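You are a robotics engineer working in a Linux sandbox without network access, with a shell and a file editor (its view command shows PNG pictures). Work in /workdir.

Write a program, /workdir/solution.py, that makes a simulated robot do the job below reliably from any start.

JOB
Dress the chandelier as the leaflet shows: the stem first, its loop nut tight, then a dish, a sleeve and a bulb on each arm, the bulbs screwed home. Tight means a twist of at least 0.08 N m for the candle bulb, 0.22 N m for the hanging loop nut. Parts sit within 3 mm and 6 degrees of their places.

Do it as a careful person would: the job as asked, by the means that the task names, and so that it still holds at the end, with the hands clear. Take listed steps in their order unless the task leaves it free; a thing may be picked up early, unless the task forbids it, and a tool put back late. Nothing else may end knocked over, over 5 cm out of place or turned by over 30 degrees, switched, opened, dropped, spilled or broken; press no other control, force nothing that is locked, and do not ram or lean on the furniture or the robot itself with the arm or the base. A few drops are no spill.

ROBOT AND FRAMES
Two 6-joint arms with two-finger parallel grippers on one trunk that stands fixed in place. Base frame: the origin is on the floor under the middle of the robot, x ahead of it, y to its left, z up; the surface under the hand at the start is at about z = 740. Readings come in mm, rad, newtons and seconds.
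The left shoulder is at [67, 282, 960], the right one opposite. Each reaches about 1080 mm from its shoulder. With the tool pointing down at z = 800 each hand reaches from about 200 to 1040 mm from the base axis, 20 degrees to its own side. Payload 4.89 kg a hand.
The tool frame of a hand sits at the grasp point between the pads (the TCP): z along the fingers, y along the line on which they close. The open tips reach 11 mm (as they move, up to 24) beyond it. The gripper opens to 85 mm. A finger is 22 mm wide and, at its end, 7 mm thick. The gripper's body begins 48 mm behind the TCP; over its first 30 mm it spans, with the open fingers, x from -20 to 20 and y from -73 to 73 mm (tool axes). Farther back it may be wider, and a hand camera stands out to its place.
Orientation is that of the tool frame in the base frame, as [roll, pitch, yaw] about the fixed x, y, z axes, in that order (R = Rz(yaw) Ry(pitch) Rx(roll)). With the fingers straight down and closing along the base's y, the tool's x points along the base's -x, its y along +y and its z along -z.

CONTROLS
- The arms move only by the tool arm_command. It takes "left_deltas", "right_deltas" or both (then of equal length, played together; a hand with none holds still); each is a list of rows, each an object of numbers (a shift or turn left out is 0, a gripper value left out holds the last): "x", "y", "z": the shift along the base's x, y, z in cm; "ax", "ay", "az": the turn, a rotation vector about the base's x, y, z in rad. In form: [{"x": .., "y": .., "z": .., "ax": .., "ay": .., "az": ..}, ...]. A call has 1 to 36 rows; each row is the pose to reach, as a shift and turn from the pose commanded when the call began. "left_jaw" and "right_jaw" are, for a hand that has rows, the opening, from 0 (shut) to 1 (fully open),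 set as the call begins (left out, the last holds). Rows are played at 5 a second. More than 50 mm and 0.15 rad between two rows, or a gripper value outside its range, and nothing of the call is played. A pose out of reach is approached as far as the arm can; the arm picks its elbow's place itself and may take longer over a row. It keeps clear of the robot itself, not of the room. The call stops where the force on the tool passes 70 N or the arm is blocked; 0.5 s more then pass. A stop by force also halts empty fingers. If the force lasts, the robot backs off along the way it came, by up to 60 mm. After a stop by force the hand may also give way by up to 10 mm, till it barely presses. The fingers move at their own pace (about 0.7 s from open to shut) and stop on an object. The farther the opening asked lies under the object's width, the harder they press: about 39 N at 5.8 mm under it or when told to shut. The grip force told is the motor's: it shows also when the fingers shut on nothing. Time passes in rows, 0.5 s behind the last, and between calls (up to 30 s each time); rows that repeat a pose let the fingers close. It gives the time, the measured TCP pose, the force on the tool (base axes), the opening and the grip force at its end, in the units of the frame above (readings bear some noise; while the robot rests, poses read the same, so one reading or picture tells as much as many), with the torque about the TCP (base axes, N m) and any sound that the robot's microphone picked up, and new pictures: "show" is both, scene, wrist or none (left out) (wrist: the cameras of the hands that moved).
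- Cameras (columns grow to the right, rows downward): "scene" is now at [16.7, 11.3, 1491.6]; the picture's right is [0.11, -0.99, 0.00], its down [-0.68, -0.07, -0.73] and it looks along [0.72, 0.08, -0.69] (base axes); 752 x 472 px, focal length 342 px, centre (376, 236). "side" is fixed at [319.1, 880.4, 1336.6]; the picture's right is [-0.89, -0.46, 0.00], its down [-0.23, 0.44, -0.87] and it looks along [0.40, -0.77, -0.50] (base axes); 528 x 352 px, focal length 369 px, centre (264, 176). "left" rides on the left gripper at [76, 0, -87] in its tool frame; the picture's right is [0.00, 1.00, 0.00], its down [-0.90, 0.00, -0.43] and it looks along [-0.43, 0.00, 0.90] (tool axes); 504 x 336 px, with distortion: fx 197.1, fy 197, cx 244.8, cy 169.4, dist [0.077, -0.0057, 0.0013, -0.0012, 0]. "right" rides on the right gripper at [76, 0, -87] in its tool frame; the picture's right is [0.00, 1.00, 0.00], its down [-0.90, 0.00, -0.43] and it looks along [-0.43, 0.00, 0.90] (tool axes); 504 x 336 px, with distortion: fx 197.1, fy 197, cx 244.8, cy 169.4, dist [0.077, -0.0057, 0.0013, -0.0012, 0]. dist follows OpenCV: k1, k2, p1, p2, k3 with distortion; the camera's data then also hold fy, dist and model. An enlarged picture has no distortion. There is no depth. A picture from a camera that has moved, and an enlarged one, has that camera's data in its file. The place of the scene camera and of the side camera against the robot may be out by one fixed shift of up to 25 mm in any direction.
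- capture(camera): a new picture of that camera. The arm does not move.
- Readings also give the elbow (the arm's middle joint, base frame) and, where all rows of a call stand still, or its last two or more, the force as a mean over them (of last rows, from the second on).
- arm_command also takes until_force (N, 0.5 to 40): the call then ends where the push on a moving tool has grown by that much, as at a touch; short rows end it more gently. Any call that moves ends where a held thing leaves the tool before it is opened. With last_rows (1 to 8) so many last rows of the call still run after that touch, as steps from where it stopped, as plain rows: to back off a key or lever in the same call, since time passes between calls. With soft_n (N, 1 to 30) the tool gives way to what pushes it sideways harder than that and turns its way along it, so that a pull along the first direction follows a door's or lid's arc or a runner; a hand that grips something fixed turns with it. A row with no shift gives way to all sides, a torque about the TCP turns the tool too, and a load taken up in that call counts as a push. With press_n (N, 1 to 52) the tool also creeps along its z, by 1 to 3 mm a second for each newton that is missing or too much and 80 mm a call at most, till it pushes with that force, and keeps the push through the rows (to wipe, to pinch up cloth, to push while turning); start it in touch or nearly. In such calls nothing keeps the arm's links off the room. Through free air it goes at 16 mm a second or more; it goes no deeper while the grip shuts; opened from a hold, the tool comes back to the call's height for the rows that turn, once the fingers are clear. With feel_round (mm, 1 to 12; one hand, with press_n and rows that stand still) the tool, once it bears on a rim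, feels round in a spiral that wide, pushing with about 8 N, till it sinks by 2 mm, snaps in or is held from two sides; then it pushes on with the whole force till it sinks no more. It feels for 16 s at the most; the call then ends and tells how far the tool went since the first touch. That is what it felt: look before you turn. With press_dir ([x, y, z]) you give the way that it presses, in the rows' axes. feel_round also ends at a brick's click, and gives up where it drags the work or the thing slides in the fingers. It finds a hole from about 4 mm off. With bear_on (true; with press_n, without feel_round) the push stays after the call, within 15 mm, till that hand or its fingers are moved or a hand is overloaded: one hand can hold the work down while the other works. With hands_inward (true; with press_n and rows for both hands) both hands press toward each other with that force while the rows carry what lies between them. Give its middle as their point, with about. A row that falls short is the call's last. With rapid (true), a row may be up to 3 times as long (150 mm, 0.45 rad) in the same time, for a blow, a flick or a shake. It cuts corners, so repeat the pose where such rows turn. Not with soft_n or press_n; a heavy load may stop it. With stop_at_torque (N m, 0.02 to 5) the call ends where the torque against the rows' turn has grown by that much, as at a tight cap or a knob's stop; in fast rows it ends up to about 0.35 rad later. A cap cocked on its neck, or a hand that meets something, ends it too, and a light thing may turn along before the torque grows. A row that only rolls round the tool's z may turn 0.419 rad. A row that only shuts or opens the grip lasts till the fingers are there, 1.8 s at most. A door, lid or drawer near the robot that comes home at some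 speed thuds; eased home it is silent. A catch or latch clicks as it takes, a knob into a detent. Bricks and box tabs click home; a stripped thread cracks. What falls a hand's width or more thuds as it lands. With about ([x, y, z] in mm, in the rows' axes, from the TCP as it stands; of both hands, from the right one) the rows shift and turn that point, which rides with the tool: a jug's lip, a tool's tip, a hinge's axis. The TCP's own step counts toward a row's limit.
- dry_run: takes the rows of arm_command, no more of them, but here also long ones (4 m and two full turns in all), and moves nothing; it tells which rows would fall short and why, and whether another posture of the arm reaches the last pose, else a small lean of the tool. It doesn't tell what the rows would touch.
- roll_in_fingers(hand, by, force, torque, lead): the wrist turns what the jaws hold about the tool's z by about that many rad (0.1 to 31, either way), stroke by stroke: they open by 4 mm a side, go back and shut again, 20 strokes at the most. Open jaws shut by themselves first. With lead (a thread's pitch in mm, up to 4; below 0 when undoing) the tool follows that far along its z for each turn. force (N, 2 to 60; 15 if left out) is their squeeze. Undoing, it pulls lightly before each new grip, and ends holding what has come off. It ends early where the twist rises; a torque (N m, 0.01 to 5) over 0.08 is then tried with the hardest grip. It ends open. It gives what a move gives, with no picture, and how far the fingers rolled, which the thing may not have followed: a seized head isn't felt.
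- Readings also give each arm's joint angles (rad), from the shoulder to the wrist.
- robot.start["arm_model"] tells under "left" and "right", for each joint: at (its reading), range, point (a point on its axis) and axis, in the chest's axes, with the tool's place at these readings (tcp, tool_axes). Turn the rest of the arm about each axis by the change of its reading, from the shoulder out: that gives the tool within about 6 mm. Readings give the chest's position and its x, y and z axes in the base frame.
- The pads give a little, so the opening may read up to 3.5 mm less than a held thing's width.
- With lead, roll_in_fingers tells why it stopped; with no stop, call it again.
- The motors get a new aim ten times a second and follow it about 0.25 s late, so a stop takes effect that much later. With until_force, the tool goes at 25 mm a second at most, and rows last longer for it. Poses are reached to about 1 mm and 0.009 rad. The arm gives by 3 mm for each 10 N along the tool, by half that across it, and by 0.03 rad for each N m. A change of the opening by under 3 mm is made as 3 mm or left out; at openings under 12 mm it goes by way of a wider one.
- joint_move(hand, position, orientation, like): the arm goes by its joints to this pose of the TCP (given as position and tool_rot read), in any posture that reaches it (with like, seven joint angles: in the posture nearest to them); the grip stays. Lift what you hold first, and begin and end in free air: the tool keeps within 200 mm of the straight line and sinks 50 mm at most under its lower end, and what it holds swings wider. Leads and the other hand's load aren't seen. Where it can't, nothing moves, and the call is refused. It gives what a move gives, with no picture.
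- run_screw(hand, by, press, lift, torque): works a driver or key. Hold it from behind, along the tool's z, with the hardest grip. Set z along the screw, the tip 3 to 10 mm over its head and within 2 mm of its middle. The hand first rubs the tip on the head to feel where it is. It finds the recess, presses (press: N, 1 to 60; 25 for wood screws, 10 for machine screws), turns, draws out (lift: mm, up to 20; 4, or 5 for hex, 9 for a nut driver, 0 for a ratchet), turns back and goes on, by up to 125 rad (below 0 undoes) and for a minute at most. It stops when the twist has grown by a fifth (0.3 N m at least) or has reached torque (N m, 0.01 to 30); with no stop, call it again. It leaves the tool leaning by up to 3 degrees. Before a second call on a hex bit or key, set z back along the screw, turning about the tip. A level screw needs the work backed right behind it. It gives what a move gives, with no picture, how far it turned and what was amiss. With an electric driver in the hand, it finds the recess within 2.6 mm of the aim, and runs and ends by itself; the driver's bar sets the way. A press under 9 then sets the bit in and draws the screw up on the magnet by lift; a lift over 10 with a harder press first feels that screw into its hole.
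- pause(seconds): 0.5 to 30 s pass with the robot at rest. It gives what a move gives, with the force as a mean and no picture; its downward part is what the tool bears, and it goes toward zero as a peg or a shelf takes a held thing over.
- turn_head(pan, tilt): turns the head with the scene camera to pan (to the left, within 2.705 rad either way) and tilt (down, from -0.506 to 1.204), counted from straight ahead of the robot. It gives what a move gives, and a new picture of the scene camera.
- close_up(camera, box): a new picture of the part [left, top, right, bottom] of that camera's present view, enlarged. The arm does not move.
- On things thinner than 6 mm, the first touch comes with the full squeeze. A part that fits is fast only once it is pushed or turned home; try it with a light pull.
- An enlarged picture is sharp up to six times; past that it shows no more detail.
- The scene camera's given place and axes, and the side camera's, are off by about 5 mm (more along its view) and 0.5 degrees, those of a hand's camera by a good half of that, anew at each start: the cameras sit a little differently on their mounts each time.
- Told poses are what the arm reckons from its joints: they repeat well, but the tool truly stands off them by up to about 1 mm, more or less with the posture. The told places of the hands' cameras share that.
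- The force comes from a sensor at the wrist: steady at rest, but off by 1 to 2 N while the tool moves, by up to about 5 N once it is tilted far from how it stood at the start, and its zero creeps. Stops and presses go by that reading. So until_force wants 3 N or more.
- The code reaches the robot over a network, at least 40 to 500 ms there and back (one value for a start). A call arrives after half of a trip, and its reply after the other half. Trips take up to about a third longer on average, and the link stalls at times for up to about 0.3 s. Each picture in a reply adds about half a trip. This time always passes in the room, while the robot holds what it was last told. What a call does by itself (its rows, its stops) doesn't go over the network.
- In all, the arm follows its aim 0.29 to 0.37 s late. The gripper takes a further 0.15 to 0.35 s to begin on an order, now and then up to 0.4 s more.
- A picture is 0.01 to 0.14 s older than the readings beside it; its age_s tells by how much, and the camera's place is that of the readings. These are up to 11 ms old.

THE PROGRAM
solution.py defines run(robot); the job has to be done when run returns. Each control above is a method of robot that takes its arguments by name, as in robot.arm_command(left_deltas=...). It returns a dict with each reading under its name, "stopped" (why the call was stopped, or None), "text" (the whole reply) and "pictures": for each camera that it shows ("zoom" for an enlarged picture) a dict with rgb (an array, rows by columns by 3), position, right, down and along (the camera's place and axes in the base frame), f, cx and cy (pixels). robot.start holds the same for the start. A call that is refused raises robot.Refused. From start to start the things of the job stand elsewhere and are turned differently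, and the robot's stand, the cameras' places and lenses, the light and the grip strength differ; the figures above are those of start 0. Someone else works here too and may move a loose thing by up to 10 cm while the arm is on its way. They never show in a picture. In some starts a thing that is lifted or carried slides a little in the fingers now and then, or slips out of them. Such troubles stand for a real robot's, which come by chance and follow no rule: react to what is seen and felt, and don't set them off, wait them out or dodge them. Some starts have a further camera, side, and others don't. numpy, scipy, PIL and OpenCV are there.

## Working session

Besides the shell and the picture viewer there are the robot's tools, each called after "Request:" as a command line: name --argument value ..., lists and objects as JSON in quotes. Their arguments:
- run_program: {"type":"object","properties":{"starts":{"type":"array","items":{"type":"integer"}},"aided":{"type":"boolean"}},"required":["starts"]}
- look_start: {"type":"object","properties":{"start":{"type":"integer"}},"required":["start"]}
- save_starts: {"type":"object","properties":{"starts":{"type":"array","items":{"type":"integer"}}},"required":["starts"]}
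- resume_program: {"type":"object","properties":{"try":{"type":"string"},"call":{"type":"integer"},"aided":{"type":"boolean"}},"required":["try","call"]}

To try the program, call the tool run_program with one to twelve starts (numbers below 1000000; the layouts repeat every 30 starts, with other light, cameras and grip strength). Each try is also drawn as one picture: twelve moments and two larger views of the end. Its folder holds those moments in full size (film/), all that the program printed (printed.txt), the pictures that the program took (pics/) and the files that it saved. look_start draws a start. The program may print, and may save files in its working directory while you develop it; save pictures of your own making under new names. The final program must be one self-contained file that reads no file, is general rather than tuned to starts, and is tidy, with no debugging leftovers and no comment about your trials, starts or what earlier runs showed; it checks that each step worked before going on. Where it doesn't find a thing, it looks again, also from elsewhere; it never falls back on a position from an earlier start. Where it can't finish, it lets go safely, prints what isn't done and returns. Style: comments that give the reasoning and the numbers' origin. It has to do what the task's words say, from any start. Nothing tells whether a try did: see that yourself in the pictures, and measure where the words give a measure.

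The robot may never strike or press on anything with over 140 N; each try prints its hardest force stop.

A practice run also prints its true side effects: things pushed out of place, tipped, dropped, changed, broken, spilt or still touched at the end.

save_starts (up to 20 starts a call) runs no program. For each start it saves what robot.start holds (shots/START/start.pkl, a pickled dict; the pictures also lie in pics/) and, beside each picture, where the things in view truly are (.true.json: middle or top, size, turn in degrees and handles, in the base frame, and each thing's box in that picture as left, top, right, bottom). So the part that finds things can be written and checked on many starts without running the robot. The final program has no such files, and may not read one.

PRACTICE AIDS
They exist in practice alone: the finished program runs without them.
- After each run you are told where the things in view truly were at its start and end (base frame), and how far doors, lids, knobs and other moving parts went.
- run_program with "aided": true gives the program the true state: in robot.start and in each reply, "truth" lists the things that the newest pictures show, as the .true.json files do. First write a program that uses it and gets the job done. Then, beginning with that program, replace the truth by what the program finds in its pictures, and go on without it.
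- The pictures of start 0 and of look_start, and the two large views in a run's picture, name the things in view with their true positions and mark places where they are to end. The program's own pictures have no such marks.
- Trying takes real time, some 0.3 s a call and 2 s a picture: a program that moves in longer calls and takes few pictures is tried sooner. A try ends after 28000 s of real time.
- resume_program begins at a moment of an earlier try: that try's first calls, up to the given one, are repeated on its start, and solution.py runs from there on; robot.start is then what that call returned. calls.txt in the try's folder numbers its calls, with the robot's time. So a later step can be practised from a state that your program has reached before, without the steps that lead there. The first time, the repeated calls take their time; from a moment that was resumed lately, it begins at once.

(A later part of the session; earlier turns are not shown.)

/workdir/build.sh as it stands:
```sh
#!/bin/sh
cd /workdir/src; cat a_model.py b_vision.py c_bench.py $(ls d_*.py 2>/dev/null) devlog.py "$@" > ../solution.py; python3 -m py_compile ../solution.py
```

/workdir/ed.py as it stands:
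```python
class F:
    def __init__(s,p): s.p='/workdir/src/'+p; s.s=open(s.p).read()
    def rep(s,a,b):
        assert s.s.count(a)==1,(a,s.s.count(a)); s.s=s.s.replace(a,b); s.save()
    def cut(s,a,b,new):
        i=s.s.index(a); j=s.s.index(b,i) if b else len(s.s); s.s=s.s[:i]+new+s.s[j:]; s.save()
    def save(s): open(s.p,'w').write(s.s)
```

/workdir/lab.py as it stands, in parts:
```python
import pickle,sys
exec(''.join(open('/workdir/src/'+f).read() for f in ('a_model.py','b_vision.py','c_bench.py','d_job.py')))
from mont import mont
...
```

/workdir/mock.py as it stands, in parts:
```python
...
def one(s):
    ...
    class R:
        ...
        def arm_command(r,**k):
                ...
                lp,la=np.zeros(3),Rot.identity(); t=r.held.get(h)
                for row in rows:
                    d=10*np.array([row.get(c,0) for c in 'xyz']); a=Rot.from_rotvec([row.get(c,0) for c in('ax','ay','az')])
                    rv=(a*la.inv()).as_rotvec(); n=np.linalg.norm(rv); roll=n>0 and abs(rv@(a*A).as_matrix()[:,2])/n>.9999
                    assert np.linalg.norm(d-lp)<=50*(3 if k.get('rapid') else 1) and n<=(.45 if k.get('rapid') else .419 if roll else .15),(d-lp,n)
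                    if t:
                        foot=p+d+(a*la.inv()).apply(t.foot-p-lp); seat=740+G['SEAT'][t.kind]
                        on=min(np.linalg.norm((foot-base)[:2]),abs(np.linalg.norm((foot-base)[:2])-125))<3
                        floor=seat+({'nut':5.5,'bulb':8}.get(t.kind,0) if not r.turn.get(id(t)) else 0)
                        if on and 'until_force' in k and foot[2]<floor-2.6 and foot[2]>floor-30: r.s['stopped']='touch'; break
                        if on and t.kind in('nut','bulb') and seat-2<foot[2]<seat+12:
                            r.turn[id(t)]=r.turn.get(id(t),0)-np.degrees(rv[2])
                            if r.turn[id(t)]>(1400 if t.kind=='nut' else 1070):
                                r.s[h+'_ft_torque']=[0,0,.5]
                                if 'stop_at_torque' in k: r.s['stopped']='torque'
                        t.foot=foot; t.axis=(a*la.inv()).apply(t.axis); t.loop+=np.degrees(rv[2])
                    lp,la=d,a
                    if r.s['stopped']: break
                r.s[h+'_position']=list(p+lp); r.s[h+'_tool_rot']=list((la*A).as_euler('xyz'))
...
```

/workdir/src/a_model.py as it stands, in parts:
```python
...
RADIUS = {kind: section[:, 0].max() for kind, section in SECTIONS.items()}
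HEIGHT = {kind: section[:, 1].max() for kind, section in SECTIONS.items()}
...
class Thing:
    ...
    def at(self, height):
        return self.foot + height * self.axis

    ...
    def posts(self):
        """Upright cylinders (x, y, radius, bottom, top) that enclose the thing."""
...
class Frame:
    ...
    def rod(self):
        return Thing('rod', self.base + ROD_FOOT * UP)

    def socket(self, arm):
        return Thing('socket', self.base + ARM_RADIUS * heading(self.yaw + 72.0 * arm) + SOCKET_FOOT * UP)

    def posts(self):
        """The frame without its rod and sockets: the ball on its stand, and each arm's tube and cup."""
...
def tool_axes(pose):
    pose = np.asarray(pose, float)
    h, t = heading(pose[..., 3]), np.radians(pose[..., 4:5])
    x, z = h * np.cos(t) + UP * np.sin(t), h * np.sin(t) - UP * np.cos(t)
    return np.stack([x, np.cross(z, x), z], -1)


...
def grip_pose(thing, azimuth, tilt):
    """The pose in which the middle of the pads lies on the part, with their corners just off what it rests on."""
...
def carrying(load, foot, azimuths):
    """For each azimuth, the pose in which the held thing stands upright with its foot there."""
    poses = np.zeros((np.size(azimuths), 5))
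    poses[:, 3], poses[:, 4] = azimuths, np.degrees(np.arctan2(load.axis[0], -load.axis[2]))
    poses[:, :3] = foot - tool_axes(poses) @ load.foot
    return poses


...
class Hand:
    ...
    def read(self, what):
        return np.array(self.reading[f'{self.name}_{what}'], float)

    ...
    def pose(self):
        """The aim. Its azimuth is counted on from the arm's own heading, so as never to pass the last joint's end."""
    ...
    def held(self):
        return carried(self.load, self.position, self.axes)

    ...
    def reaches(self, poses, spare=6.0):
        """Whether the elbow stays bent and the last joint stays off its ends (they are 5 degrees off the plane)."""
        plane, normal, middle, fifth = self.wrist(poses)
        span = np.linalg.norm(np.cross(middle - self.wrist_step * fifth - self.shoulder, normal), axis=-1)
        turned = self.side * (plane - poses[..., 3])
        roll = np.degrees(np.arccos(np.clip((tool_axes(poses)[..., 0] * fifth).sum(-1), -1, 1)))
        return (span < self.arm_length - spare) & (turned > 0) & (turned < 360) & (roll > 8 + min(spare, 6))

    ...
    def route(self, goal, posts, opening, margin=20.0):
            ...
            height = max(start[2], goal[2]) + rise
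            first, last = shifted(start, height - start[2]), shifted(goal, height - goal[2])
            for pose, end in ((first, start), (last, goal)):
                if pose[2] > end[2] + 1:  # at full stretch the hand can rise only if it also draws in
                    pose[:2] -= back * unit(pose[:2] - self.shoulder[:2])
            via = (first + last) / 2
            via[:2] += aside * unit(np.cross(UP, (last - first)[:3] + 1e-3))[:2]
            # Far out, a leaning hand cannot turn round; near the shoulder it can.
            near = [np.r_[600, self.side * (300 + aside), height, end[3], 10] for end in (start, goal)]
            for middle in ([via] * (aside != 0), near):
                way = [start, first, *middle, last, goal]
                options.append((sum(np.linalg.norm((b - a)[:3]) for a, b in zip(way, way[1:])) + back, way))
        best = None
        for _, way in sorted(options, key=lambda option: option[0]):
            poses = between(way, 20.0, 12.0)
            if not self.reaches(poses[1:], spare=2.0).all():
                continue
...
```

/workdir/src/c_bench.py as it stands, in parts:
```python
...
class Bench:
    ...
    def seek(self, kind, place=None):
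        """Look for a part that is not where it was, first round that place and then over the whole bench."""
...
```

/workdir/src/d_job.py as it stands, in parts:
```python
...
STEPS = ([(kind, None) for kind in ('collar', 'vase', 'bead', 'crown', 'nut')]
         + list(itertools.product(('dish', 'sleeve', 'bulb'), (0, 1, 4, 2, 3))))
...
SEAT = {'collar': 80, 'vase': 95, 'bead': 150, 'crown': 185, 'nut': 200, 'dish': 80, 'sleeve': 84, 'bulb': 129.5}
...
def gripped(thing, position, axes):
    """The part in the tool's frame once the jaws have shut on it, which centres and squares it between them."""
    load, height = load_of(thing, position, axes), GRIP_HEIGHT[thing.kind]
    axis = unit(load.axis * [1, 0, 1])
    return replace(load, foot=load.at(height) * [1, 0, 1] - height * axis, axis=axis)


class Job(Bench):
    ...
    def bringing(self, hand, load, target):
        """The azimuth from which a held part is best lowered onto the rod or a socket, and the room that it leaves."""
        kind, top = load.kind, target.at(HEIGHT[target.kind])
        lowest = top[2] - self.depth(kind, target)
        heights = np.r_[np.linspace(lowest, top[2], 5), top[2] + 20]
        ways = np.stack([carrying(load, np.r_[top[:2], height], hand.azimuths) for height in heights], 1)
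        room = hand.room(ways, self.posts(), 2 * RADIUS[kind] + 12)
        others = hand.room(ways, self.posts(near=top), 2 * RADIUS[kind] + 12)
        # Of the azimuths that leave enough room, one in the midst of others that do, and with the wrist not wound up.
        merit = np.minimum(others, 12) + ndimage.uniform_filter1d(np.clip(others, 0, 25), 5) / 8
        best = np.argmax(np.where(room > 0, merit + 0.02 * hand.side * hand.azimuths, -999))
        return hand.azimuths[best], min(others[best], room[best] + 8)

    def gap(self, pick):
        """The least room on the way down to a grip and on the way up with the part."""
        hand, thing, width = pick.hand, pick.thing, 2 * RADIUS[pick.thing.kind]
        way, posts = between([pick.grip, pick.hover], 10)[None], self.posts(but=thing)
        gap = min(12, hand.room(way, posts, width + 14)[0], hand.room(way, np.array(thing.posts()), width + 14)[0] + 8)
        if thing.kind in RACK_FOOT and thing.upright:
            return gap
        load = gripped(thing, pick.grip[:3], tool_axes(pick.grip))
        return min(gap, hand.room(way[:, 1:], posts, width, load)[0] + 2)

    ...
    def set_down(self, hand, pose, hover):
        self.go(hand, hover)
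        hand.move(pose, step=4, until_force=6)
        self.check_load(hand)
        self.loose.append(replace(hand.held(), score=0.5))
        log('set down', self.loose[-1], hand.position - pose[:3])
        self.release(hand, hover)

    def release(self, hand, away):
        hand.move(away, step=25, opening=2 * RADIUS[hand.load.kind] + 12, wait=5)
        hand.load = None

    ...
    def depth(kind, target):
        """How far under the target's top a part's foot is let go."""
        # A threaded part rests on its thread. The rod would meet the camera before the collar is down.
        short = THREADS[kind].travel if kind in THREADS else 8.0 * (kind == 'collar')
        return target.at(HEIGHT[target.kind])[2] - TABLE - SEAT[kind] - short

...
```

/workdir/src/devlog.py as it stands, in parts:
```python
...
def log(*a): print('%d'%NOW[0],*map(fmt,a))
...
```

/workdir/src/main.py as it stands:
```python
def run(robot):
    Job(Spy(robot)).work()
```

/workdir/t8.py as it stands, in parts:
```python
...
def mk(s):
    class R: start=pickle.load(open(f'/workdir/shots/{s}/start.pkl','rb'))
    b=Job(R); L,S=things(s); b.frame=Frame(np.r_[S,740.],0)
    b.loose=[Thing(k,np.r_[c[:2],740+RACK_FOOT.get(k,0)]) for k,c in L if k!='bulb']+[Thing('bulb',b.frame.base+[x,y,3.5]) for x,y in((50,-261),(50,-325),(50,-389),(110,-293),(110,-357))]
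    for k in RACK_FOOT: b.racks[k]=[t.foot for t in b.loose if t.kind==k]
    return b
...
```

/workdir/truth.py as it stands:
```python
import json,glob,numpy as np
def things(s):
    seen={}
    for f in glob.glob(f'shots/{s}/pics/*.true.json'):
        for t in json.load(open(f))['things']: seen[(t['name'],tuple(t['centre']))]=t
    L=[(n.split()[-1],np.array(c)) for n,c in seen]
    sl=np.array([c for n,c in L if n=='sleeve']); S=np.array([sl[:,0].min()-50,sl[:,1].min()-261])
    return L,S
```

```bash
cd /workdir && python3 - <<'E'
from ed import F
f=F('a_model.py')
f.rep("(roll > 8 + min(spare, 6))","(roll > min(14, 5 + 3 * spare))")
s=open('mock.py').read()
s=s.replace("and seat-2<foot[2]<seat+12:","and seat-6<foot[2]<seat+12:")
open('mock.py','w').write(s)
E
./build.sh main.py && time python3 mock.py -v 3 2>&1 | cut -c1-200 | sed -n '27,$p' | grep -v -E "shut|after|down" | head -120
```

```text
155 arc left 0 -35.00 -355.00
171 stroke -97.78 -355.00 1135 w 6.60 [0. 0. 0.] 0.00 
178 stroke -175.00 -355.00 955 w 6.60 [0. 0. 0.] 0.00 
185 stroke -175.00 -355.00 775 w 6.60 [0. 0. 0.] 0.00 
192 stroke -175.00 -355.00 595 w 6.60 [0. 0. 0.] 0.00 
199 stroke -175.00 -355.00 415 w 6.60 [0. 0. 0.] 0.00 
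206 stroke -175.00 -355.00 235 w 6.60 [0. 0. 0.] 0.00 
214 stroke -175.00 -355.00 55 w 6.60 [0. 0. 0.] 0.00 
236 stroke -175.00 -238.00 -8 w 6.60 [0. 0. 0.] 50.00 torque
241 tighten [50] released 50.00
246 screwed True -9.72
246 plan dish[689. 321. 740.] s0.80 left [-40.  35.] [0. 0.] 11.70
262 beside 0 az -65.00 13.36 held [0. 0. 0.] [ 0. -0.] 0.80 0.80 target [0. 0.] 0.80 w 56.20
271 plan dish[693. 405. 740.] s0.80 left [-5. 35.] [0. 0.] 11.70
286 beside 0 az -35.00 24.60 held [0. 0. 0.] [ 0. -0.] 0.80 0.80 target [0. 0.] 0.80 w 56.20
295 plan dish[712. 220. 740.] s0.80 left [-20.  35.] [0. 0.] 11.70
320 beside 0 az -345.00 24.60 held [0. 0. 0.] [0. 0.] 0.80 0.80 target [0. 0.] 0.80 w 56.20
329 plan dish[780. 372. 740.] s0.80 left [-10.  35.] [0. 0.] 11.70
357 beside 0 az -40.00 24.60 held [0. 0. 0.] [ 0. -0.] 0.80 0.80 target [0. 0.] 0.80 w 56.20
366 plan dish[811. 235. 740.] s0.80 left [-20.  35.] [0. 0.] 11.70
379 beside 0 az -50.00 24.60 held [0. 0. 0.] [ 0. -0.] 0.80 0.80 target [0. 0.] 0.80 w 56.20
388 plan sleeve[890. 419. 748.] s0.80 left [-15.  35.] [0. 0.] 11.70
404 beside 0 az -45.00 12.27 held [0. 0. 0.] [-0. -0.] 0.80 0.80 target [0. 0.] 0.80 w 28.00
412 plan sleeve[890. 355. 748.] s0.80 left [-15.  35.] [0. 0.] 11.70
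426 beside 0 az -35.00 17.90 held [0. 0. 0.] [ 0. -0.] 0.80 0.80 target [0. 0.] 0.80 w 28.00
435 plan sleeve[890. 291. 748.] s0.80 left [-15.  35.] [0. 0.] 11.70
450 beside 0 az -40.00 12.97 held [0. 0. 0.] [ 0. -0.] 0.80 0.80 target [0. 0.] 0.80 w 28.00
458 plan sleeve[950. 387. 748.] s0.80 left [-15.  35.] [0. 0.] 11.70
474 beside 0 az -40.00 17.90 held [0. 0. 0.] [ 0. -0.] 0.80 0.80 target [0. 0.] 0.80 w 28.00
483 plan sleeve[950. 323. 748.] s0.80 left [-15.  35.] [0. 0.] 11.70
498 beside 0 az -50.00 17.90 held [0. 0. 0.] [-0.  0.] 0.80 0.80 target [0. 0.] 0.80 w 28.00
506 plan bulb[ 890.  -359.   743.5] s0.80 right [90. 40.] [0. 0.] 8.74
526 beside 0 az 45.00 19.45 held [0. 0. 0.] [ 0. -0.] 0.80 0.80 target [0. 0.] 0.80 w 34.00
534 arc left 50 -35.00 -80.00
549 stroke -35.00 -80.00 1009 w 34.00 [0. 0. 0.] 0.00 
555 stroke -35.00 -80.00 964 w 34.00 [0. 0. 0.] 0.00 
562 stroke -35.00 -80.00 919 w 34.00 [0. 0. 0.] 0.00 
568 stroke -35.00 -80.00 874 w 34.00 [0. 0. 0.] 0.00 
574 stroke -35.00 -80.00 829 w 34.00 [0. 0. 0.] 0.00 
580 stroke -35.00 -80.00 784 w 34.00 [0. 0. 0.] 0.00 
586 stroke -35.00 -80.00 739 w 34.00 [0. 0. 0.] 0.00 
593 stroke -35.00 -80.00 694 w 34.00 [0. 0. 0.] 0.00 
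599 stroke -35.00 -80.00 649 w 34.00 [0. 0. 0.] 0.00 
605 stroke -35.00 -80.00 604 w 34.00 [0. 0. 0.] 0.00 
611 stroke -35.00 -80.00 559 w 34.00 [0. 0. 0.] 0.00 
617 stroke -35.00 -80.00 514 w 34.00 [0. 0. 0.] 0.00 
624 stroke -35.00 -80.00 469 w 34.00 [0. 0. 0.] 0.00 
630 stroke -35.00 -80.00 424 w 34.00 [0. 0. 0.] 0.00 
636 stroke -35.00 -80.00 379 w 34.00 [0. 0. 0.] 0.00 
642 stroke -35.00 -80.00 334 w 34.00 [0. 0. 0.] 0.00 
648 stroke -35.00 -80.00 289 w 34.00 [0. 0. 0.] 0.00 
655 stroke -35.00 -80.00 244 w 34.00 [0. 0. 0.] 0.00 
661 stroke -35.00 -80.00 199 w 34.00 [0. 0. 0.] 0.00 
667 stroke -35.00 -80.00 154 w 34.00 [0. 0. 0.] 0.00 
673 stroke -35.00 -80.00 109 w 34.00 [0. 0. 0.] 0.00 
679 stroke -35.00 -80.00 64 w 34.00 [0. 0. 0.] 0.00 
691 stroke -35.00 -80.00 19 w 34.00 [0. 0. 0.] 0.00 
703 stroke -35.00 -71.00 -17 w 34.00 [0. 0. 0.] 50.00 torque
708 tighten [50] released 50.00
713 screwed True -18.21
713 plan bulb[ 890.  -295.   743.5] s0.80 right [20. 50.] [0. 0.] 8.66
745 beside 0 az 355.00 36.39 held [0. 0. 0.] [ 0. -0.] 0.80 0.80 target [0. 0.] 0.80 w 34.00
753 arc left 0 -25.00 -355.00
753 TROUBLE no clear way for the right hand []
753 arc left 0 -25.00 -355.00
753 TROUBLE no clear way for the right hand []
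753 arc left 0 -25.00 -355.00
753 TROUBLE no clear way for the right hand []
753 arc left 0 -25.00 -355.00
753 TROUBLE no clear way for the right hand []
753 arc left 0 -25.00 -355.00
753 TROUBLE no clear way for the right hand []
753 arc left 0 -25.00 -355.00
753 TROUBLE no clear way for the right hand []
Stopped, since no clear way for the right hand. Not done: bulb on arm 1, bulb on arm 4, bulb on arm 2, bulb on arm 3.
753 TROUBLE no clear way for the right hand []
753 TROUBLE no clear way for the right hand []
753 TROUBLE no clear way for the right hand []
753 TROUBLE no clear way for the right hand []
753 TROUBLE no clear way for the right hand []
753 TROUBLE no clear way for the right hand []
The hands are not back at rest, since no clear way for the right hand.
3 sim 754 s, cpu 12 s, calls 241, pics 62, on frame 17
real	0m12.471s
user	0m11.590s
sys	0m0.918s
```

```bash
cd /workdir && python3 - <<'E'
from ed import F
f=F('a_model.py')
f.rep("near = [np.r_[600, self.side * (300 + aside), height, end[3], 10] for end in (start, goal)]",
"""near = [np.r_[600, self.side * (300 + aside), height, -self.side * np.clip(-self.side * end[3], 20, 310), 10]
                    for end in (start, goal)]""")
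E
cat > t10.py <<'E'
from t8 import *
for s in (3,0,25):
  b=mk(s)
  for kind,arm in STEPS:
    target=b.frame.rod() if arm is None else b.frame.socket(arm)
    if arm is not None and (kind=='bulb' or s==3):
      for hand in b.hands:
        if (kind=='bulb')!=(hand.name=='right'): continue
        for tilt in (25,35,45):
            t=Thing(kind,np.array([700,0,740.])); g=grip_pose(t,0,tilt); load=gripped(t,g[:3],tool_axes(g))
            top=target.at(HEIGHT[target.kind]); heights=np.r_[np.linspace(top[2]-b.depth(kind,target),top[2],5),top[2]+20]
            ways=np.stack([carrying(load,np.r_[top[:2],h],hand.azimuths) for h in heights],1)
            room=hand.room(ways,b.posts(),2*RADIUS[kind]+12); others=hand.room(ways,b.posts(near=top),2*RADIUS[kind]+12)
            print(s,kind,arm,hand.name[0],tilt,' '.join('%d:%d'%(a,o) for a,o,r in list(zip(hand.azimuths,others,room))[::2] if r>0))
    b.fitted.append(Thing(kind,np.r_[target.foot[:2],740+SEAT[kind]]))
E
python3 t10.py | cut -c1-190
```

```text
3 dish 0 l 25 -30:11 -40:19 -50:14 -60:14
3 dish 0 l 35 -30:3 -40:9 -50:7 -60:13 -70:12
3 dish 0 l 45 -40:0 -50:3 -60:7 -70:13 -80:9
3 dish 1 l 25 -30:29 -40:32 -50:35 -60:38 -70:41 -80:46 -90:50 -100:51 -110:51 -120:51 -310:0 -320:14 -330:17 -340:14 -350:16
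3 dish 1 l 35 -30:29 -40:31 -50:35 -60:38 -70:42 -80:46 -90:49 -100:50 -110:51 -320:6 -330:8 -340:8 -350:15
3 dish 1 l 45 -30:28 -40:30 -50:33 -60:37 -70:42 -80:47 -90:49 -100:50 -110:50 -320:1 -330:0 -340:4 -350:7
3 dish 4 l 25 -40:14 -50:0 -350:27
3 dish 4 l 35 -40:6 -340:27 -350:27
3 dish 4 l 45 -40:1 -330:28 -340:27 -350:27
3 dish 2 l 25 -30:51 -40:51 -50:50 -60:47 -70:43 -80:39 -90:36 -100:33 -110:30 -120:28 -130:27 -140:26 -150:19 -160:14 -170:15 -180:20 -190:5 -240:3 -250:17 -260:16 -270:14 -280:18 -290:25 -
3 dish 2 l 35 -30:50 -40:51 -50:50 -60:48 -70:44 -80:40 -90:36 -100:32 -110:29 -120:28 -130:27 -140:27 -150:19 -160:10 -170:7 -250:8 -260:7 -270:9 -280:17 -290:25 -300:27 -310:28 -320:29 -33
3 dish 2 l 45 -30:50 -40:50 -50:49 -60:48 -70:44 -80:39 -90:35 -100:31 -110:29 -120:27 -130:27 -140:24 -150:10 -260:0 -270:6 -280:9 -290:20 -300:27 -310:27 -320:28 -330:31 -340:34 -350:38
3 dish 3 l 25 -40:30 -50:28 -60:27 -70:25 -80:18 -90:14 -100:16 -110:17 -120:3 -270:36 -280:39 -290:43 -300:47 -310:50 -320:51 -330:51 -340:50 -350:46
3 dish 3 l 35 -40:29 -50:28 -60:27 -70:25 -80:17 -90:9 -100:7 -110:8 -280:40 -290:44 -300:48 -310:50 -320:51 -330:50 -340:50 -350:47
3 dish 3 l 45 -50:27 -60:27 -70:20 -80:9 -90:6 -100:0 -110:3 -290:44 -300:48 -310:49 -320:50 -330:50 -340:49 -350:47
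3 sleeve 0 l 25 -30:17 -40:25
3 sleeve 0 l 35 -40:14 -50:11 -60:14 -70:22
3 sleeve 0 l 45 -40:5 -50:5 -60:13 -70:22 -80:33 -330:6
3 sleeve 1 l 25 -30:46 -40:53 -50:58 -60:60 -70:62 -80:63 -90:60 -100:58 -110:58 -280:3 -290:4 -300:4 -310:9 -320:19 -330:23 -340:19 -350:19
3 sleeve 1 l 35 -30:51 -40:56 -50:58 -60:59 -70:61 -80:62 -90:64 -100:67 -110:68 -320:12 -330:13 -340:11 -350:15
3 sleeve 1 l 45 -30:53 -40:58 -50:58 -60:59 -70:60 -80:62 -90:64 -100:66 -110:67 -320:9 -330:5 -340:6 -350:15
3 sleeve 4 l 25 -40:19 -50:9 -60:4 -70:4 -350:30
3 sleeve 4 l 35 -40:12 -340:42 -350:32
3 sleeve 4 l 45 -40:9 -330:53 -340:46 -350:36
3 sleeve 2 l 25 -30:58 -40:58 -50:59 -60:62 -70:62 -80:60 -90:59 -100:56 -110:49 -120:41 -130:33 -140:27 -150:20 -160:18 -170:21 -180:23 -190:13 -200:5 -210:3 -220:3 -230:4 -240:11 -250:21 -
3 sleeve 2 l 35 -30:67 -40:68 -50:65 -60:63 -70:61 -80:60 -90:58 -100:58 -110:53 -120:46 -130:36 -140:27 -150:19 -160:12 -240:0 -250:16 -260:12 -270:12 -280:17 -290:25 -300:34 -310:44 -320:5
3 sleeve 2 l 45 -30:67 -40:67 -50:65 -60:63 -70:61 -80:60 -90:59 -100:58 -110:55 -120:49 -130:41 -140:29 -150:19 -260:5 -270:8 -280:17 -290:27 -300:39 -310:48 -320:54 -330:58 -340:58 -350:59
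3 sleeve 3 l 25 -40:48 -50:39 -60:31 -70:25 -80:19 -90:18 -100:22 -110:21 -120:11 -130:4 -140:3 -150:3 -280:60 -290:62 -300:62 -310:59 -320:58 -330:58 -340:60 -350:62
3 sleeve 3 l 35 -40:52 -50:44 -60:34 -70:25 -80:17 -90:12 -100:12 -110:16 -120:0 -290:61 -300:63 -310:65 -320:68 -330:67 -340:65 -350:63
3 sleeve 3 l 45 -50:48 -60:39 -70:27 -80:17 -90:8 -100:5 -110:9 -290:61 -300:63 -310:65 -320:67 -330:67 -340:64 -350:62
3 bulb 0 r 25 
3 bulb 0 r 35 40:25 50:22
3 bulb 0 r 45 40:17 50:17 60:24 70:33
3 bulb 1 r 25 
3 bulb 1 r 35 50:8
3 bulb 1 r 45 50:5 350:42
3 bulb 4 r 25 30:49 40:53 50:59 60:64 70:67 80:70 90:74 100:79 110:79 300:14 310:20 320:30 330:35 340:30 350:30
3 bulb 4 r 35 30:50 40:56 50:62 60:63 70:65 80:68 90:72 100:77 110:80 310:8 320:24 330:24 340:22 350:27
3 bulb 4 r 45 30:52 40:58 50:61 60:62 70:64 80:67 90:71 100:75 310:5 320:20 330:16 340:18 350:26
3 bulb 2 r 25 50:47 60:43 70:36 80:31 90:30 100:33 110:32 120:22 130:15 300:72 310:76 320:79 330:79 340:75 350:71
3 bulb 2 r 35 50:47 60:44 70:36 80:28 90:23 100:23 110:27 120:11 300:70 310:74 320:79 330:78 340:73 350:69
3 bulb 2 r 45 50:48 60:43 70:37 80:28 90:19 100:16 110:20 120:8 300:68 310:72 320:77 330:76 340:71 350:67
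3 bulb 3 r 25 40:79 50:76 60:72 70:68 80:65 90:62 100:55 110:50 120:47 130:44 140:38 150:31 160:29 170:32 180:35 230:15 240:22 250:32 260:33 270:30 280:31 290:36 300:43 310:47 320:50 330:54 
3 bulb 3 r 35 40:79 50:74 60:70 70:66 80:64 90:62 100:58 110:52 120:48 130:44 140:38 150:30 260:23 270:23 280:28 290:36 300:44 310:47 320:51 330:57 340:62 350:63
3 bulb 3 r 45 40:77 50:72 60:68 70:65 80:62 90:61 100:55 110:48 120:47 130:44 140:30 270:18 280:18 290:27 300:41 310:48 320:48 330:53 340:61 350:62
0 bulb 0 r 25 40:36
0 bulb 0 r 35 40:25 50:22 60:25 70:33
0 bulb 0 r 45 40:17 50:17 60:24 70:33 80:41 340:1
0 bulb 1 r 25 50:20 60:14
0 bulb 1 r 35 50:8
0 bulb 1 r 45 50:5 350:42
0 bulb 4 r 25 40:53 50:59 60:64 70:67 80:70 90:74 100:79 110:79 120:77 290:14 300:14 310:20 320:30 330:35 340:30 350:30
0 bulb 4 r 35 40:56 50:62 60:63 70:65 80:68 90:72 100:77 110:80 120:75 310:8 320:24 330:24 340:22 350:27
0 bulb 4 r 45 40:58 50:61 60:62 70:64 80:67 90:71 100:75 110:78 120:73 310:5 320:20 330:16 340:18 350:26
0 bulb 2 r 25 50:47 60:43 70:36 80:31 90:30 100:33 110:32 120:22 130:15 140:14 300:72 310:76 320:79 330:79 340:75 350:71
0 bulb 2 r 35 50:47 60:44 70:36 80:28 90:23 100:23 110:27 120:11 300:70 310:74 320:79 330:78 340:73 350:69
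0 bulb 2 r 45 50:48 60:43 70:37 80:28 90:19 100:16 110:20 120:8 310:72 320:77 330:76 340:71 350:67
0 bulb 3 r 25 40:79 50:76 60:72 70:68 80:65 90:62 100:55 110:50 120:47 130:44 140:38 150:31 160:29 170:32 180:35 190:24 200:16 210:14 220:14 230:15 240:22 250:32 260:33 270:30 280:31 290:36 
0 bulb 3 r 35 40:79 50:74 60:70 70:66 80:64 90:62 100:58 110:52 120:48 130:44 140:38 150:30 160:23 170:23 260:23 270:23 280:28 290:36 300:44 310:47 320:51 330:57 340:62 350:63
0 bulb 3 r 45 40:77 50:72 60:68 70:65 80:62 90:61 100:55 110:48 120:47 130:44 140:30 150:19 270:18 280:18 290:27 300:41 310:48 320:48 330:53 340:61 350:62
25 bulb 0 r 25 40:36 50:30 60:30 70:34 80:40 330:28 340:19 350:14
25 bulb 0 r 35 40:25 50:22 60:25 70:33 80:41 90:46 320:25 330:20 340:6
25 bulb 0 r 45 40:17 50:17 60:24 70:33 80:41 90:46 320:17 330:17 340:1
25 bulb 1 r 25 40:30 50:20 60:14 70:14 80:14 90:17 100:26 330:49 340:46 350:41
25 bulb 1 r 35 50:8 90:3 100:17 320:56 330:50 340:47 350:43
25 bulb 1 r 45 50:5 100:14 320:58 330:52 340:47 350:42
25 bulb 4 r 25 30:49 40:53 50:59 60:64 70:67 80:70 90:74 100:79 110:79 120:77 130:72 140:69 260:26 270:17 280:14 290:14 300:14 310:20 320:30 330:35 340:30 350:30
25 bulb 4 r 35 30:50 40:56 50:62 60:63 70:65 80:68 90:72 100:77 110:80 120:75 130:70 270:3 310:8 320:24 330:24 340:22 350:27
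25 bulb 4 r 45 30:52 40:58 50:61 60:62 70:64 80:67 90:71 100:75 110:78 120:73 310:5 320:20 330:16 340:18 350:26
25 bulb 2 r 25 50:47 60:43 70:36 80:31 90:30 100:33 110:32 120:22 130:15 140:14 150:14 160:16 170:24 180:35 250:50 260:55 270:62 280:65 290:68 300:72 310:76 320:79 330:79 340:75 350:71
25 bulb 2 r 35 50:47 60:44 70:36 80:28 90:23 100:23 110:27 120:11 160:1 270:62 280:64 290:66 300:70 310:74 320:79 330:78 340:73 350:69
25 bulb 2 r 45 50:48 60:43 70:37 80:28 90:19 100:16 110:20 120:8 280:62 290:65 300:68 310:72 320:77 330:76 340:71 350:67
25 bulb 3 r 25 30:79 40:79 50:76 60:72 70:68 80:65 90:62 100:55 110:50 120:47 130:44 140:38 150:31 160:29 170:32 180:35 190:24 200:16 210:14 220:14 230:15 240:22 250:32 260:33 270:30 280:31 
25 bulb 3 r 35 40:79 50:74 60:70 70:66 80:64 90:62 100:58 110:52 120:48 130:44 140:38 150:30 160:23 170:23 180:28 190:14 200:1 240:11 250:27 260:23 270:23 280:28 290:36 300:44 310:47 320:51 
25 bulb 3 r 45 40:77 50:72 60:68 70:65 80:62 90:61 100:55 110:48 120:47 130:44 140:30 150:19 160:17 170:16 240:8 250:20 260:16 270:18 280:18 290:27 300:41 310:48 320:48 330:53 340:61 350:62
```

```bash
cd /workdir && python3 - <<'E'
from ed import F
f=F('d_job.py')
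f.cut("        # Of the azimuths that leave enough room","    def gap(",'''        # Of the azimuths that leave enough room, one in the midst of others that do, and with the wrist not wound up.
        merit = np.where(room > 0, np.minimum(np.minimum(others, room + 8), 12) - 3 * (np.abs(hand.azimuths) > 150), -99)
        best = np.argmax(merit + ndimage.uniform_filter1d(np.clip(others, 0, 25), 5) / 8 - 0.01 * np.abs(hand.azimuths))
        return hand.azimuths[best], merit[best]

''')
E
./build.sh main.py && (python3 mock.py -a $(seq 0 2 28) > /tmp/m0.txt 2>&1 & python3 mock.py $(seq 1 2 29) > /tmp/m1.txt 2>&1; wait); cut -c1-200 /tmp/m1.txt; grep -v arc /tmp/m0.txt | cut -c1-200;  grep arc /tmp/m0.txt | head -14
```

```text
solution.py:972: RuntimeWarning: invalid value encountered in arccos
  pick = self.taking(hand, end, tilt - np.degrees(np.arccos(end.axis[2])))
solution.py:972: RuntimeWarning: invalid value encountered in arccos
  pick = self.taking(hand, end, tilt - np.degrees(np.arccos(end.axis[2])))
solution.py:972: RuntimeWarning: invalid value encountered in arccos
  pick = self.taking(hand, end, tilt - np.degrees(np.arccos(end.axis[2])))
The chandelier is dressed.
1 sim 1073 s, cpu 15 s, calls 339, pics 75, on frame 20
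The chandelier is dressed.
3 sim 1069 s, cpu 15 s, calls 339, pics 75, on frame 20
The chandelier is dressed.
5 sim 1074 s, cpu 14 s, calls 339, pics 75, on frame 20
The chandelier is dressed.
7 sim 1074 s, cpu 14 s, calls 339, pics 75, on frame 20
The chandelier is dressed.
9 sim 1071 s, cpu 16 s, calls 338, pics 75, on frame 20
The chandelier is dressed.
11 sim 1069 s, cpu 15 s, calls 338, pics 75, on frame 20
13 TROUBLE the nut does not go on [[[835.2  24.3 995.6  50.   35. ], 27.60, None]]
13 TROUBLE the nut does not go on [[[835.2  24.3 995.6  50.   35. ], 27.60, None]]
13 move out [nut[ 795.7 -163.4  740. ] s0.50 loop145] 12.00
13 TROUBLE the nut does not go on [[[835.2  24.3 995.6  50.   35. ], 27.60, None]]
13 TROUBLE the nut does not go on [[[835.2  24.3 995.6  50.   35. ], 27.60, None]]
13 TROUBLE the nut does not go on [[[835.2  24.3 995.6  50.   35. ], 27.60, None]]
13 TROUBLE the nut does not go on [[[835.2  24.3 995.6  50.   35. ], 27.60, None]]
Stopped, since the nut does not go on. Not done: nut, dish on arm 0, dish on arm 1, dish on arm 4, dish on arm 2, dish on arm 3, sleeve on arm 0, sleeve on arm 1, sleeve on arm 4, sleeve on arm 2, sle
13 sim 446 s, cpu 8 s, calls 167, pics 46, on frame 4
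The chandelier is dressed.
15 sim 1073 s, cpu 16 s, calls 339, pics 75, on frame 20
The chandelier is dressed.
17 sim 1074 s, cpu 14 s, calls 338, pics 75, on frame 20
The chandelier is dressed.
19 sim 1073 s, cpu 13 s, calls 338, pics 75, on frame 20
21 TROUBLE the nut does not go on [[[835.2  24.3 995.6  50.   35. ], 27.60, None]]
21 move out [nut[ 716.2 -386.3  740. ] s0.50 loop172] 12.00
21 TROUBLE the nut does not go on [[[835.2  24.3 995.6  50.   35. ], 27.60, None]]
21 move out [nut[ 841. -423.  740.] s0.50 loop172] 12.00
21 TROUBLE the nut does not go on [[[835.2  24.3 995.6  50.   35. ], 27.60, None]]
21 TROUBLE the nut does not go on [[[835.2  24.3 995.6  50.   35. ], 27.60, None]]
21 TROUBLE the nut does not go on [[[835.2  24.3 995.6  50.   35. ], 27.60, None]]
21 TROUBLE the nut does not go on [[[835.2  24.3 995.6  50.   35. ], 27.60, None]]
Stopped, since the nut does not go on. Not done: nut, dish on arm 0, dish on arm 1, dish on arm 4, dish on arm 2, dish on arm 3, sleeve on arm 0, sleeve on arm 1, sleeve on arm 4, sleeve on arm 2, sle
21 sim 469 s, cpu 8 s, calls 174, pics 47, on frame 4
The chandelier is dressed.
23 sim 1072 s, cpu 14 s, calls 339, pics 75, on frame 20
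25 TROUBLE the bulb does not go on [[[ 828.6 -138.9  952.3   40.    40. ], 34.00, None]]
25 TROUBLE the bulb does not go on [[[ 828.6 -138.9  952.3   40.    40. ], 34.00, None]]
25 TROUBLE the bulb does not go on [[[ 828.6 -138.9  952.3   40.    40. ], 34.00, None]]
25 TROUBLE the bulb does not go on [[[ 828.6 -138.9  952.3   40.    40. ], 34.00, None]]
25 TROUBLE the bulb does not go on [[[ 828.6 -138.9  952.3   40.    40. ], 34.00, None]]
25 TROUBLE the bulb does not go on [[[ 828.6 -138.9  952.3   40.    40. ], 34.00, None]]
Stopped, since the bulb does not go on. Not done: bulb on arm 4, bulb on arm 2, bulb on arm 3.
25 sim 1045 s, cpu 21 s, calls 360, pics 87, on frame 17
The chandelier is dressed.
27 sim 1067 s, cpu 15 s, calls 338, pics 75, on frame 20
29 TROUBLE the nut does not go on [[[835.2  24.3 995.6  50.   35. ], 27.60, None]]
29 TROUBLE the nut does not go on [[[835.2  24.3 995.6  50.   35. ], 27.60, None]]
29 TROUBLE the nut does not go on [[[835.2  24.3 995.6  50.   35. ], 27.60, None]]
29 TROUBLE the nut does not go on [[[835.2  24.3 995.6  50.   35. ], 27.60, None]]
29 move out [nut[ 663.3 -413.8  740. ] s0.50 loop70] 12.00
29 TROUBLE the nut does not go on [[[835.2  24.3 995.6  50.   35. ], 27.60, None]]
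29 move out [nut[ 811. -364.  740.] s0.50 loop45] 12.00
29 TROUBLE the nut does not go on [[[835.2  24.3 995.6  50.   35. ], 27.60, None]]
Stopped, since the nut does not go on. Not done: nut, dish on arm 0, dish on arm 1, dish on arm 4, dish on arm 2, dish on arm 3, sleeve on arm 0, sleeve on arm 1, sleeve on arm 4, sleeve on arm 2, sle
29 sim 467 s, cpu 8 s, calls 174, pics 47, on frame 4
0 TROUBLE the bulb does not go on [[[688.9   6.5 952.3  50.   40. ], 34.00, None]]
0 TROUBLE the bulb does not go on [[[688.9   6.5 952.3  50.   40. ], 34.00, None]]
0 move out [bulb[ 900.  -213.   743.5] s0.50] -99.00
0 TROUBLE the bulb does not go on [[[688.9   6.5 952.3  50.   40. ], 34.00, None]]
0 TROUBLE the bulb does not go on [[[688.9   6.5 952.3  50.   40. ], 34.00, None]]
0 TROUBLE the bulb does not go on [[[688.9   6.5 952.3  50.   40. ], 34.00, None]]
0 move out [bulb[ 900.  -213.   743.5] s0.50] -99.00
0 move out [bulb[ 900.  -213.   743.5] s0.80] -99.00
0 move out [bulb[ 900.  -213.   743.5] s0.80] -99.00
0 move out [bulb[ 900.  -213.   743.5] s0.80] -99.00
0 move out [bulb[ 900.  -213.   743.5] s0.80] -99.00
0 move out [bulb[ 900.  -213.   743.5] s0.80] -99.00
0 move out [bulb[ 900.  -213.   743.5] s0.80] -99.00
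0 move out [bulb[ 900.  -213.   743.5] s0.80] -99.00
0 TROUBLE the bulb could not be taken []
Stopped, since the bulb could not be taken. Not done: bulb on arm 3.
0 sim 1227 s, cpu 27 s, calls 405, pics 100, on frame 19
The chandelier is dressed.
2 sim 1070 s, cpu 14 s, calls 339, pics 75, on frame 20
The chandelier is dressed.
4 sim 1068 s, cpu 14 s, calls 338, pics 75, on frame 20
The chandelier is dressed.
6 sim 1071 s, cpu 15 s, calls 338, pics 75, on frame 20
8 TROUBLE the nut does not go on [[[835.2  24.3 995.6  50.   35. ], 27.60, None]]
8 move out [nut[ 673.3 -361.8  740. ] s0.50 loop146] 12.00
8 TROUBLE the nut does not go on [[[835.2  24.3 995.6  50.   35. ], 27.60, None]]
8 TROUBLE the nut does not go on [[[835.2  24.3 995.6  50.   35. ], 27.60, None]]
8 TROUBLE the nut does not go on [[[835.2  24.3 995.6  50.   35. ], 27.60, None]]
8 TROUBLE the nut does not go on [[[835.2  24.3 995.6  50.   35. ], 27.60, None]]
8 TROUBLE the nut does not go on [[[835.2  24.3 995.6  50.   35. ], 27.60, None]]
Stopped, since the nut does not go on. Not done: nut, dish on arm 0, dish on arm 1, dish on arm 4, dish on arm 2, dish on arm 3, sleeve on arm 0, sleeve on arm 1, sleeve on arm 4, sleeve on arm 2, sle
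8 sim 450 s, cpu 6 s, calls 167, pics 46, on frame 4
The chandelier is dressed.
10 sim 1077 s, cpu 15 s, calls 339, pics 75, on frame 20
The chandelier is dressed.
12 sim 1071 s, cpu 16 s, calls 339, pics 75, on frame 20
The chandelier is dressed.
14 sim 1073 s, cpu 15 s, calls 339, pics 75, on frame 20
The chandelier is dressed.
16 sim 1073 s, cpu 12 s, calls 339, pics 75, on frame 20
18 TROUBLE the bulb does not go on [[[738.9 -43.5 952.3  45.   40. ], 34.00, None]]
18 move out [bulb[ 950.  -263.   743.5] s0.50] -99.00
18 move out [bulb[ 950.  -263.   743.5] s0.80] -99.00
18 move out [bulb[ 950.  -263.   743.5] s0.80] -99.00
18 move out [bulb[ 950.  -263.   743.5] s0.80] -99.00
18 move out [bulb[ 950.  -263.   743.5] s0.80] -99.00
18 move out [bulb[ 950.  -263.   743.5] s0.80] -99.00
18 move out [bulb[ 950.  -263.   743.5] s0.80] -99.00
18 move out [bulb[ 950.  -263.   743.5] s0.80] -99.00
18 TROUBLE the bulb could not be taken []
18 move out [bulb[ 950.  -263.   743.5] s0.80] -99.00
18 move out [bulb[ 950.  -263.   743.5] s0.80] -99.00
18 move out [bulb[ 950.  -263.   743.5] s0.80] -99.00
18 move out [bulb[ 950.  -263.   743.5] s0.80] -99.00
18 move out [bulb[ 950.  -263.   743.5] s0.80] -99.00
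18 move out [bulb[ 950.  -263.   743.5] s0.80] -99.00
18 move out [bulb[ 950.  -263.   743.5] s0.80] -99.00
18 move out [bulb[ 950.  -263.   743.5] s0.80] -99.00
18 TROUBLE the bulb could not be taken []
18 move out [bulb[ 950.  -263.   743.5] s0.80] -99.00
18 move out [bulb[ 950.  -263.   743.5] s0.80] -99.00
18 move out [bulb[ 950.  -263.   743.5] s0.80] -99.00
18 move out [bulb[ 950.  -263.   743.5] s0.80] -99.00
18 move out [bulb[ 950.  -263.   743.5] s0.80] -99.00
18 move out [bulb[ 950.  -263.   743.5] s0.80] -99.00
18 move out [bulb[ 950.  -263.   743.5] s0.80] -99.00
18 move out [bulb[ 950.  -263.   743.5] s0.80] -99.00
18 TROUBLE the bulb could not be taken []
18 move out [bulb[ 950.  -263.   743.5] s0.80] -99.00
18 move out [bulb[ 950.  -263.   743.5] s0.80] -99.00
18 move out [bulb[ 950.  -263.   743.5] s0.80] -99.00
18 move out [bulb[ 950.  -263.   743.5] s0.80] -99.00
18 move out [bulb[ 950.  -263.   743.5] s0.80] -99.00
18 move out [bulb[ 950.  -263.   743.5] s0.80] -99.00
18 move out [bulb[ 950.  -263.   743.5] s0.80] -99.00
18 move out [bulb[ 950.  -263.   743.5] s0.80] -99.00
18 TROUBLE the bulb could not be taken []
18 move out [bulb[ 950.  -263.   743.5] s0.80] -99.00
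18 move out [bulb[ 950.  -263.   743.5] s0.80] -99.00
18 move out [bulb[ 950.  -263.   743.5] s0.80] -99.00
18 move out [bulb[ 950.  -263.   743.5] s0.80] -99.00
18 move out [bulb[ 950.  -263.   743.5] s0.80] -99.00
18 move out [bulb[ 950.  -263.   743.5] s0.80] -99.00
18 move out [bulb[ 950.  -263.   743.5] s0.80] -99.00
18 move out [bulb[ 950.  -263.   743.5] s0.80] -99.00
18 TROUBLE the bulb could not be taken []
Stopped, since the bulb could not be taken. Not done: bulb on arm 3.
18 sim 1073 s, cpu 20 s, calls 372, pics 115, on frame 19
The chandelier is dressed.
20 sim 1069 s, cpu 17 s, calls 339, pics 75, on frame 20
The chandelier is dressed.
22 sim 1072 s, cpu 14 s, calls 339, pics 75, on frame 20
The chandelier is dressed.
24 sim 1076 s, cpu 14 s, calls 339, pics 75, on frame 20
The chandelier is dressed.
26 sim 1068 s, cpu 14 s, calls 338, pics 75, on frame 20
The chandelier is dressed.
28 sim 1074 s, cpu 13 s, calls 339, pics 75, on frame 20
solution.py:972: RuntimeWarning: invalid value encountered in arccos
  pick = self.taking(hand, end, tilt - np.degrees(np.arccos(end.axis[2])))
solution.py:972: RuntimeWarning: invalid value encountered in arccos
  pick = self.taking(hand, end, tilt - np.degrees(np.arccos(end.axis[2])))
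solution.py:972: RuntimeWarning: invalid value encountered in arccos
  pick = self.taking(hand, end, tilt - np.degrees(np.arccos(end.axis[2])))
0 arc left 0 -30.00 -355.00
0 arc left 30 -30.00 -95.00
0 arc left 0 -25.00 -350.00
0 arc right 0 355.00 35.00
0 arc left 0 -30.00 -355.00
2 arc left 0 -35.00 -355.00
2 arc left 45 -35.00 -80.00
2 arc left 0 -25.00 -355.00
```

```bash
cd /workdir && python3 - <<'E'
from ed import F
f=F('d_job.py')
f.rep("tilt - np.degrees(np.arccos(end.axis[2]))","tilt - np.degrees(np.arctan2(np.hypot(*end.axis[:2]), end.axis[2]))")
f.rep('''        self.loose.append(replace(hand.held(), score=0.5))
        log('set down', self.loose[-1], hand.position - pose[:3])
        self.release(hand, hover)
''','''        thing = hand.held()
        log('set down', thing, hand.position - pose[:3])
        self.release(hand, hover)
        self.seek(thing.kind, thing.middle)
''')
s=open('mock.py').read()
s=s.replace("if not r.turn.get(id(t)) else 0","if r.turn.get(id(t),0)<100 else 0")
open('mock.py','w').write(s)
E
./build.sh main.py && (python3 mock.py 0 8 18 > /tmp/m0.txt 2>&1 & python3 mock.py 13 21 25 > /tmp/m1.txt 2>&1; wait); cat /tmp/m?.txt | cut -c1-200
```

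```text
The chandelier is dressed.
0 sim 1070 s, cpu 18 s, calls 327, pics 75, on frame 20
The chandelier is dressed.
8 sim 1070 s, cpu 14 s, calls 339, pics 75, on frame 20
The chandelier is dressed.
18 sim 1074 s, cpu 14 s, calls 339, pics 75, on frame 20
The chandelier is dressed.
13 sim 1071 s, cpu 14 s, calls 339, pics 75, on frame 20
The chandelier is dressed.
21 sim 1071 s, cpu 15 s, calls 338, pics 75, on frame 20
The chandelier is dressed.
25 sim 1048 s, cpu 19 s, calls 326, pics 75, on frame 20
```

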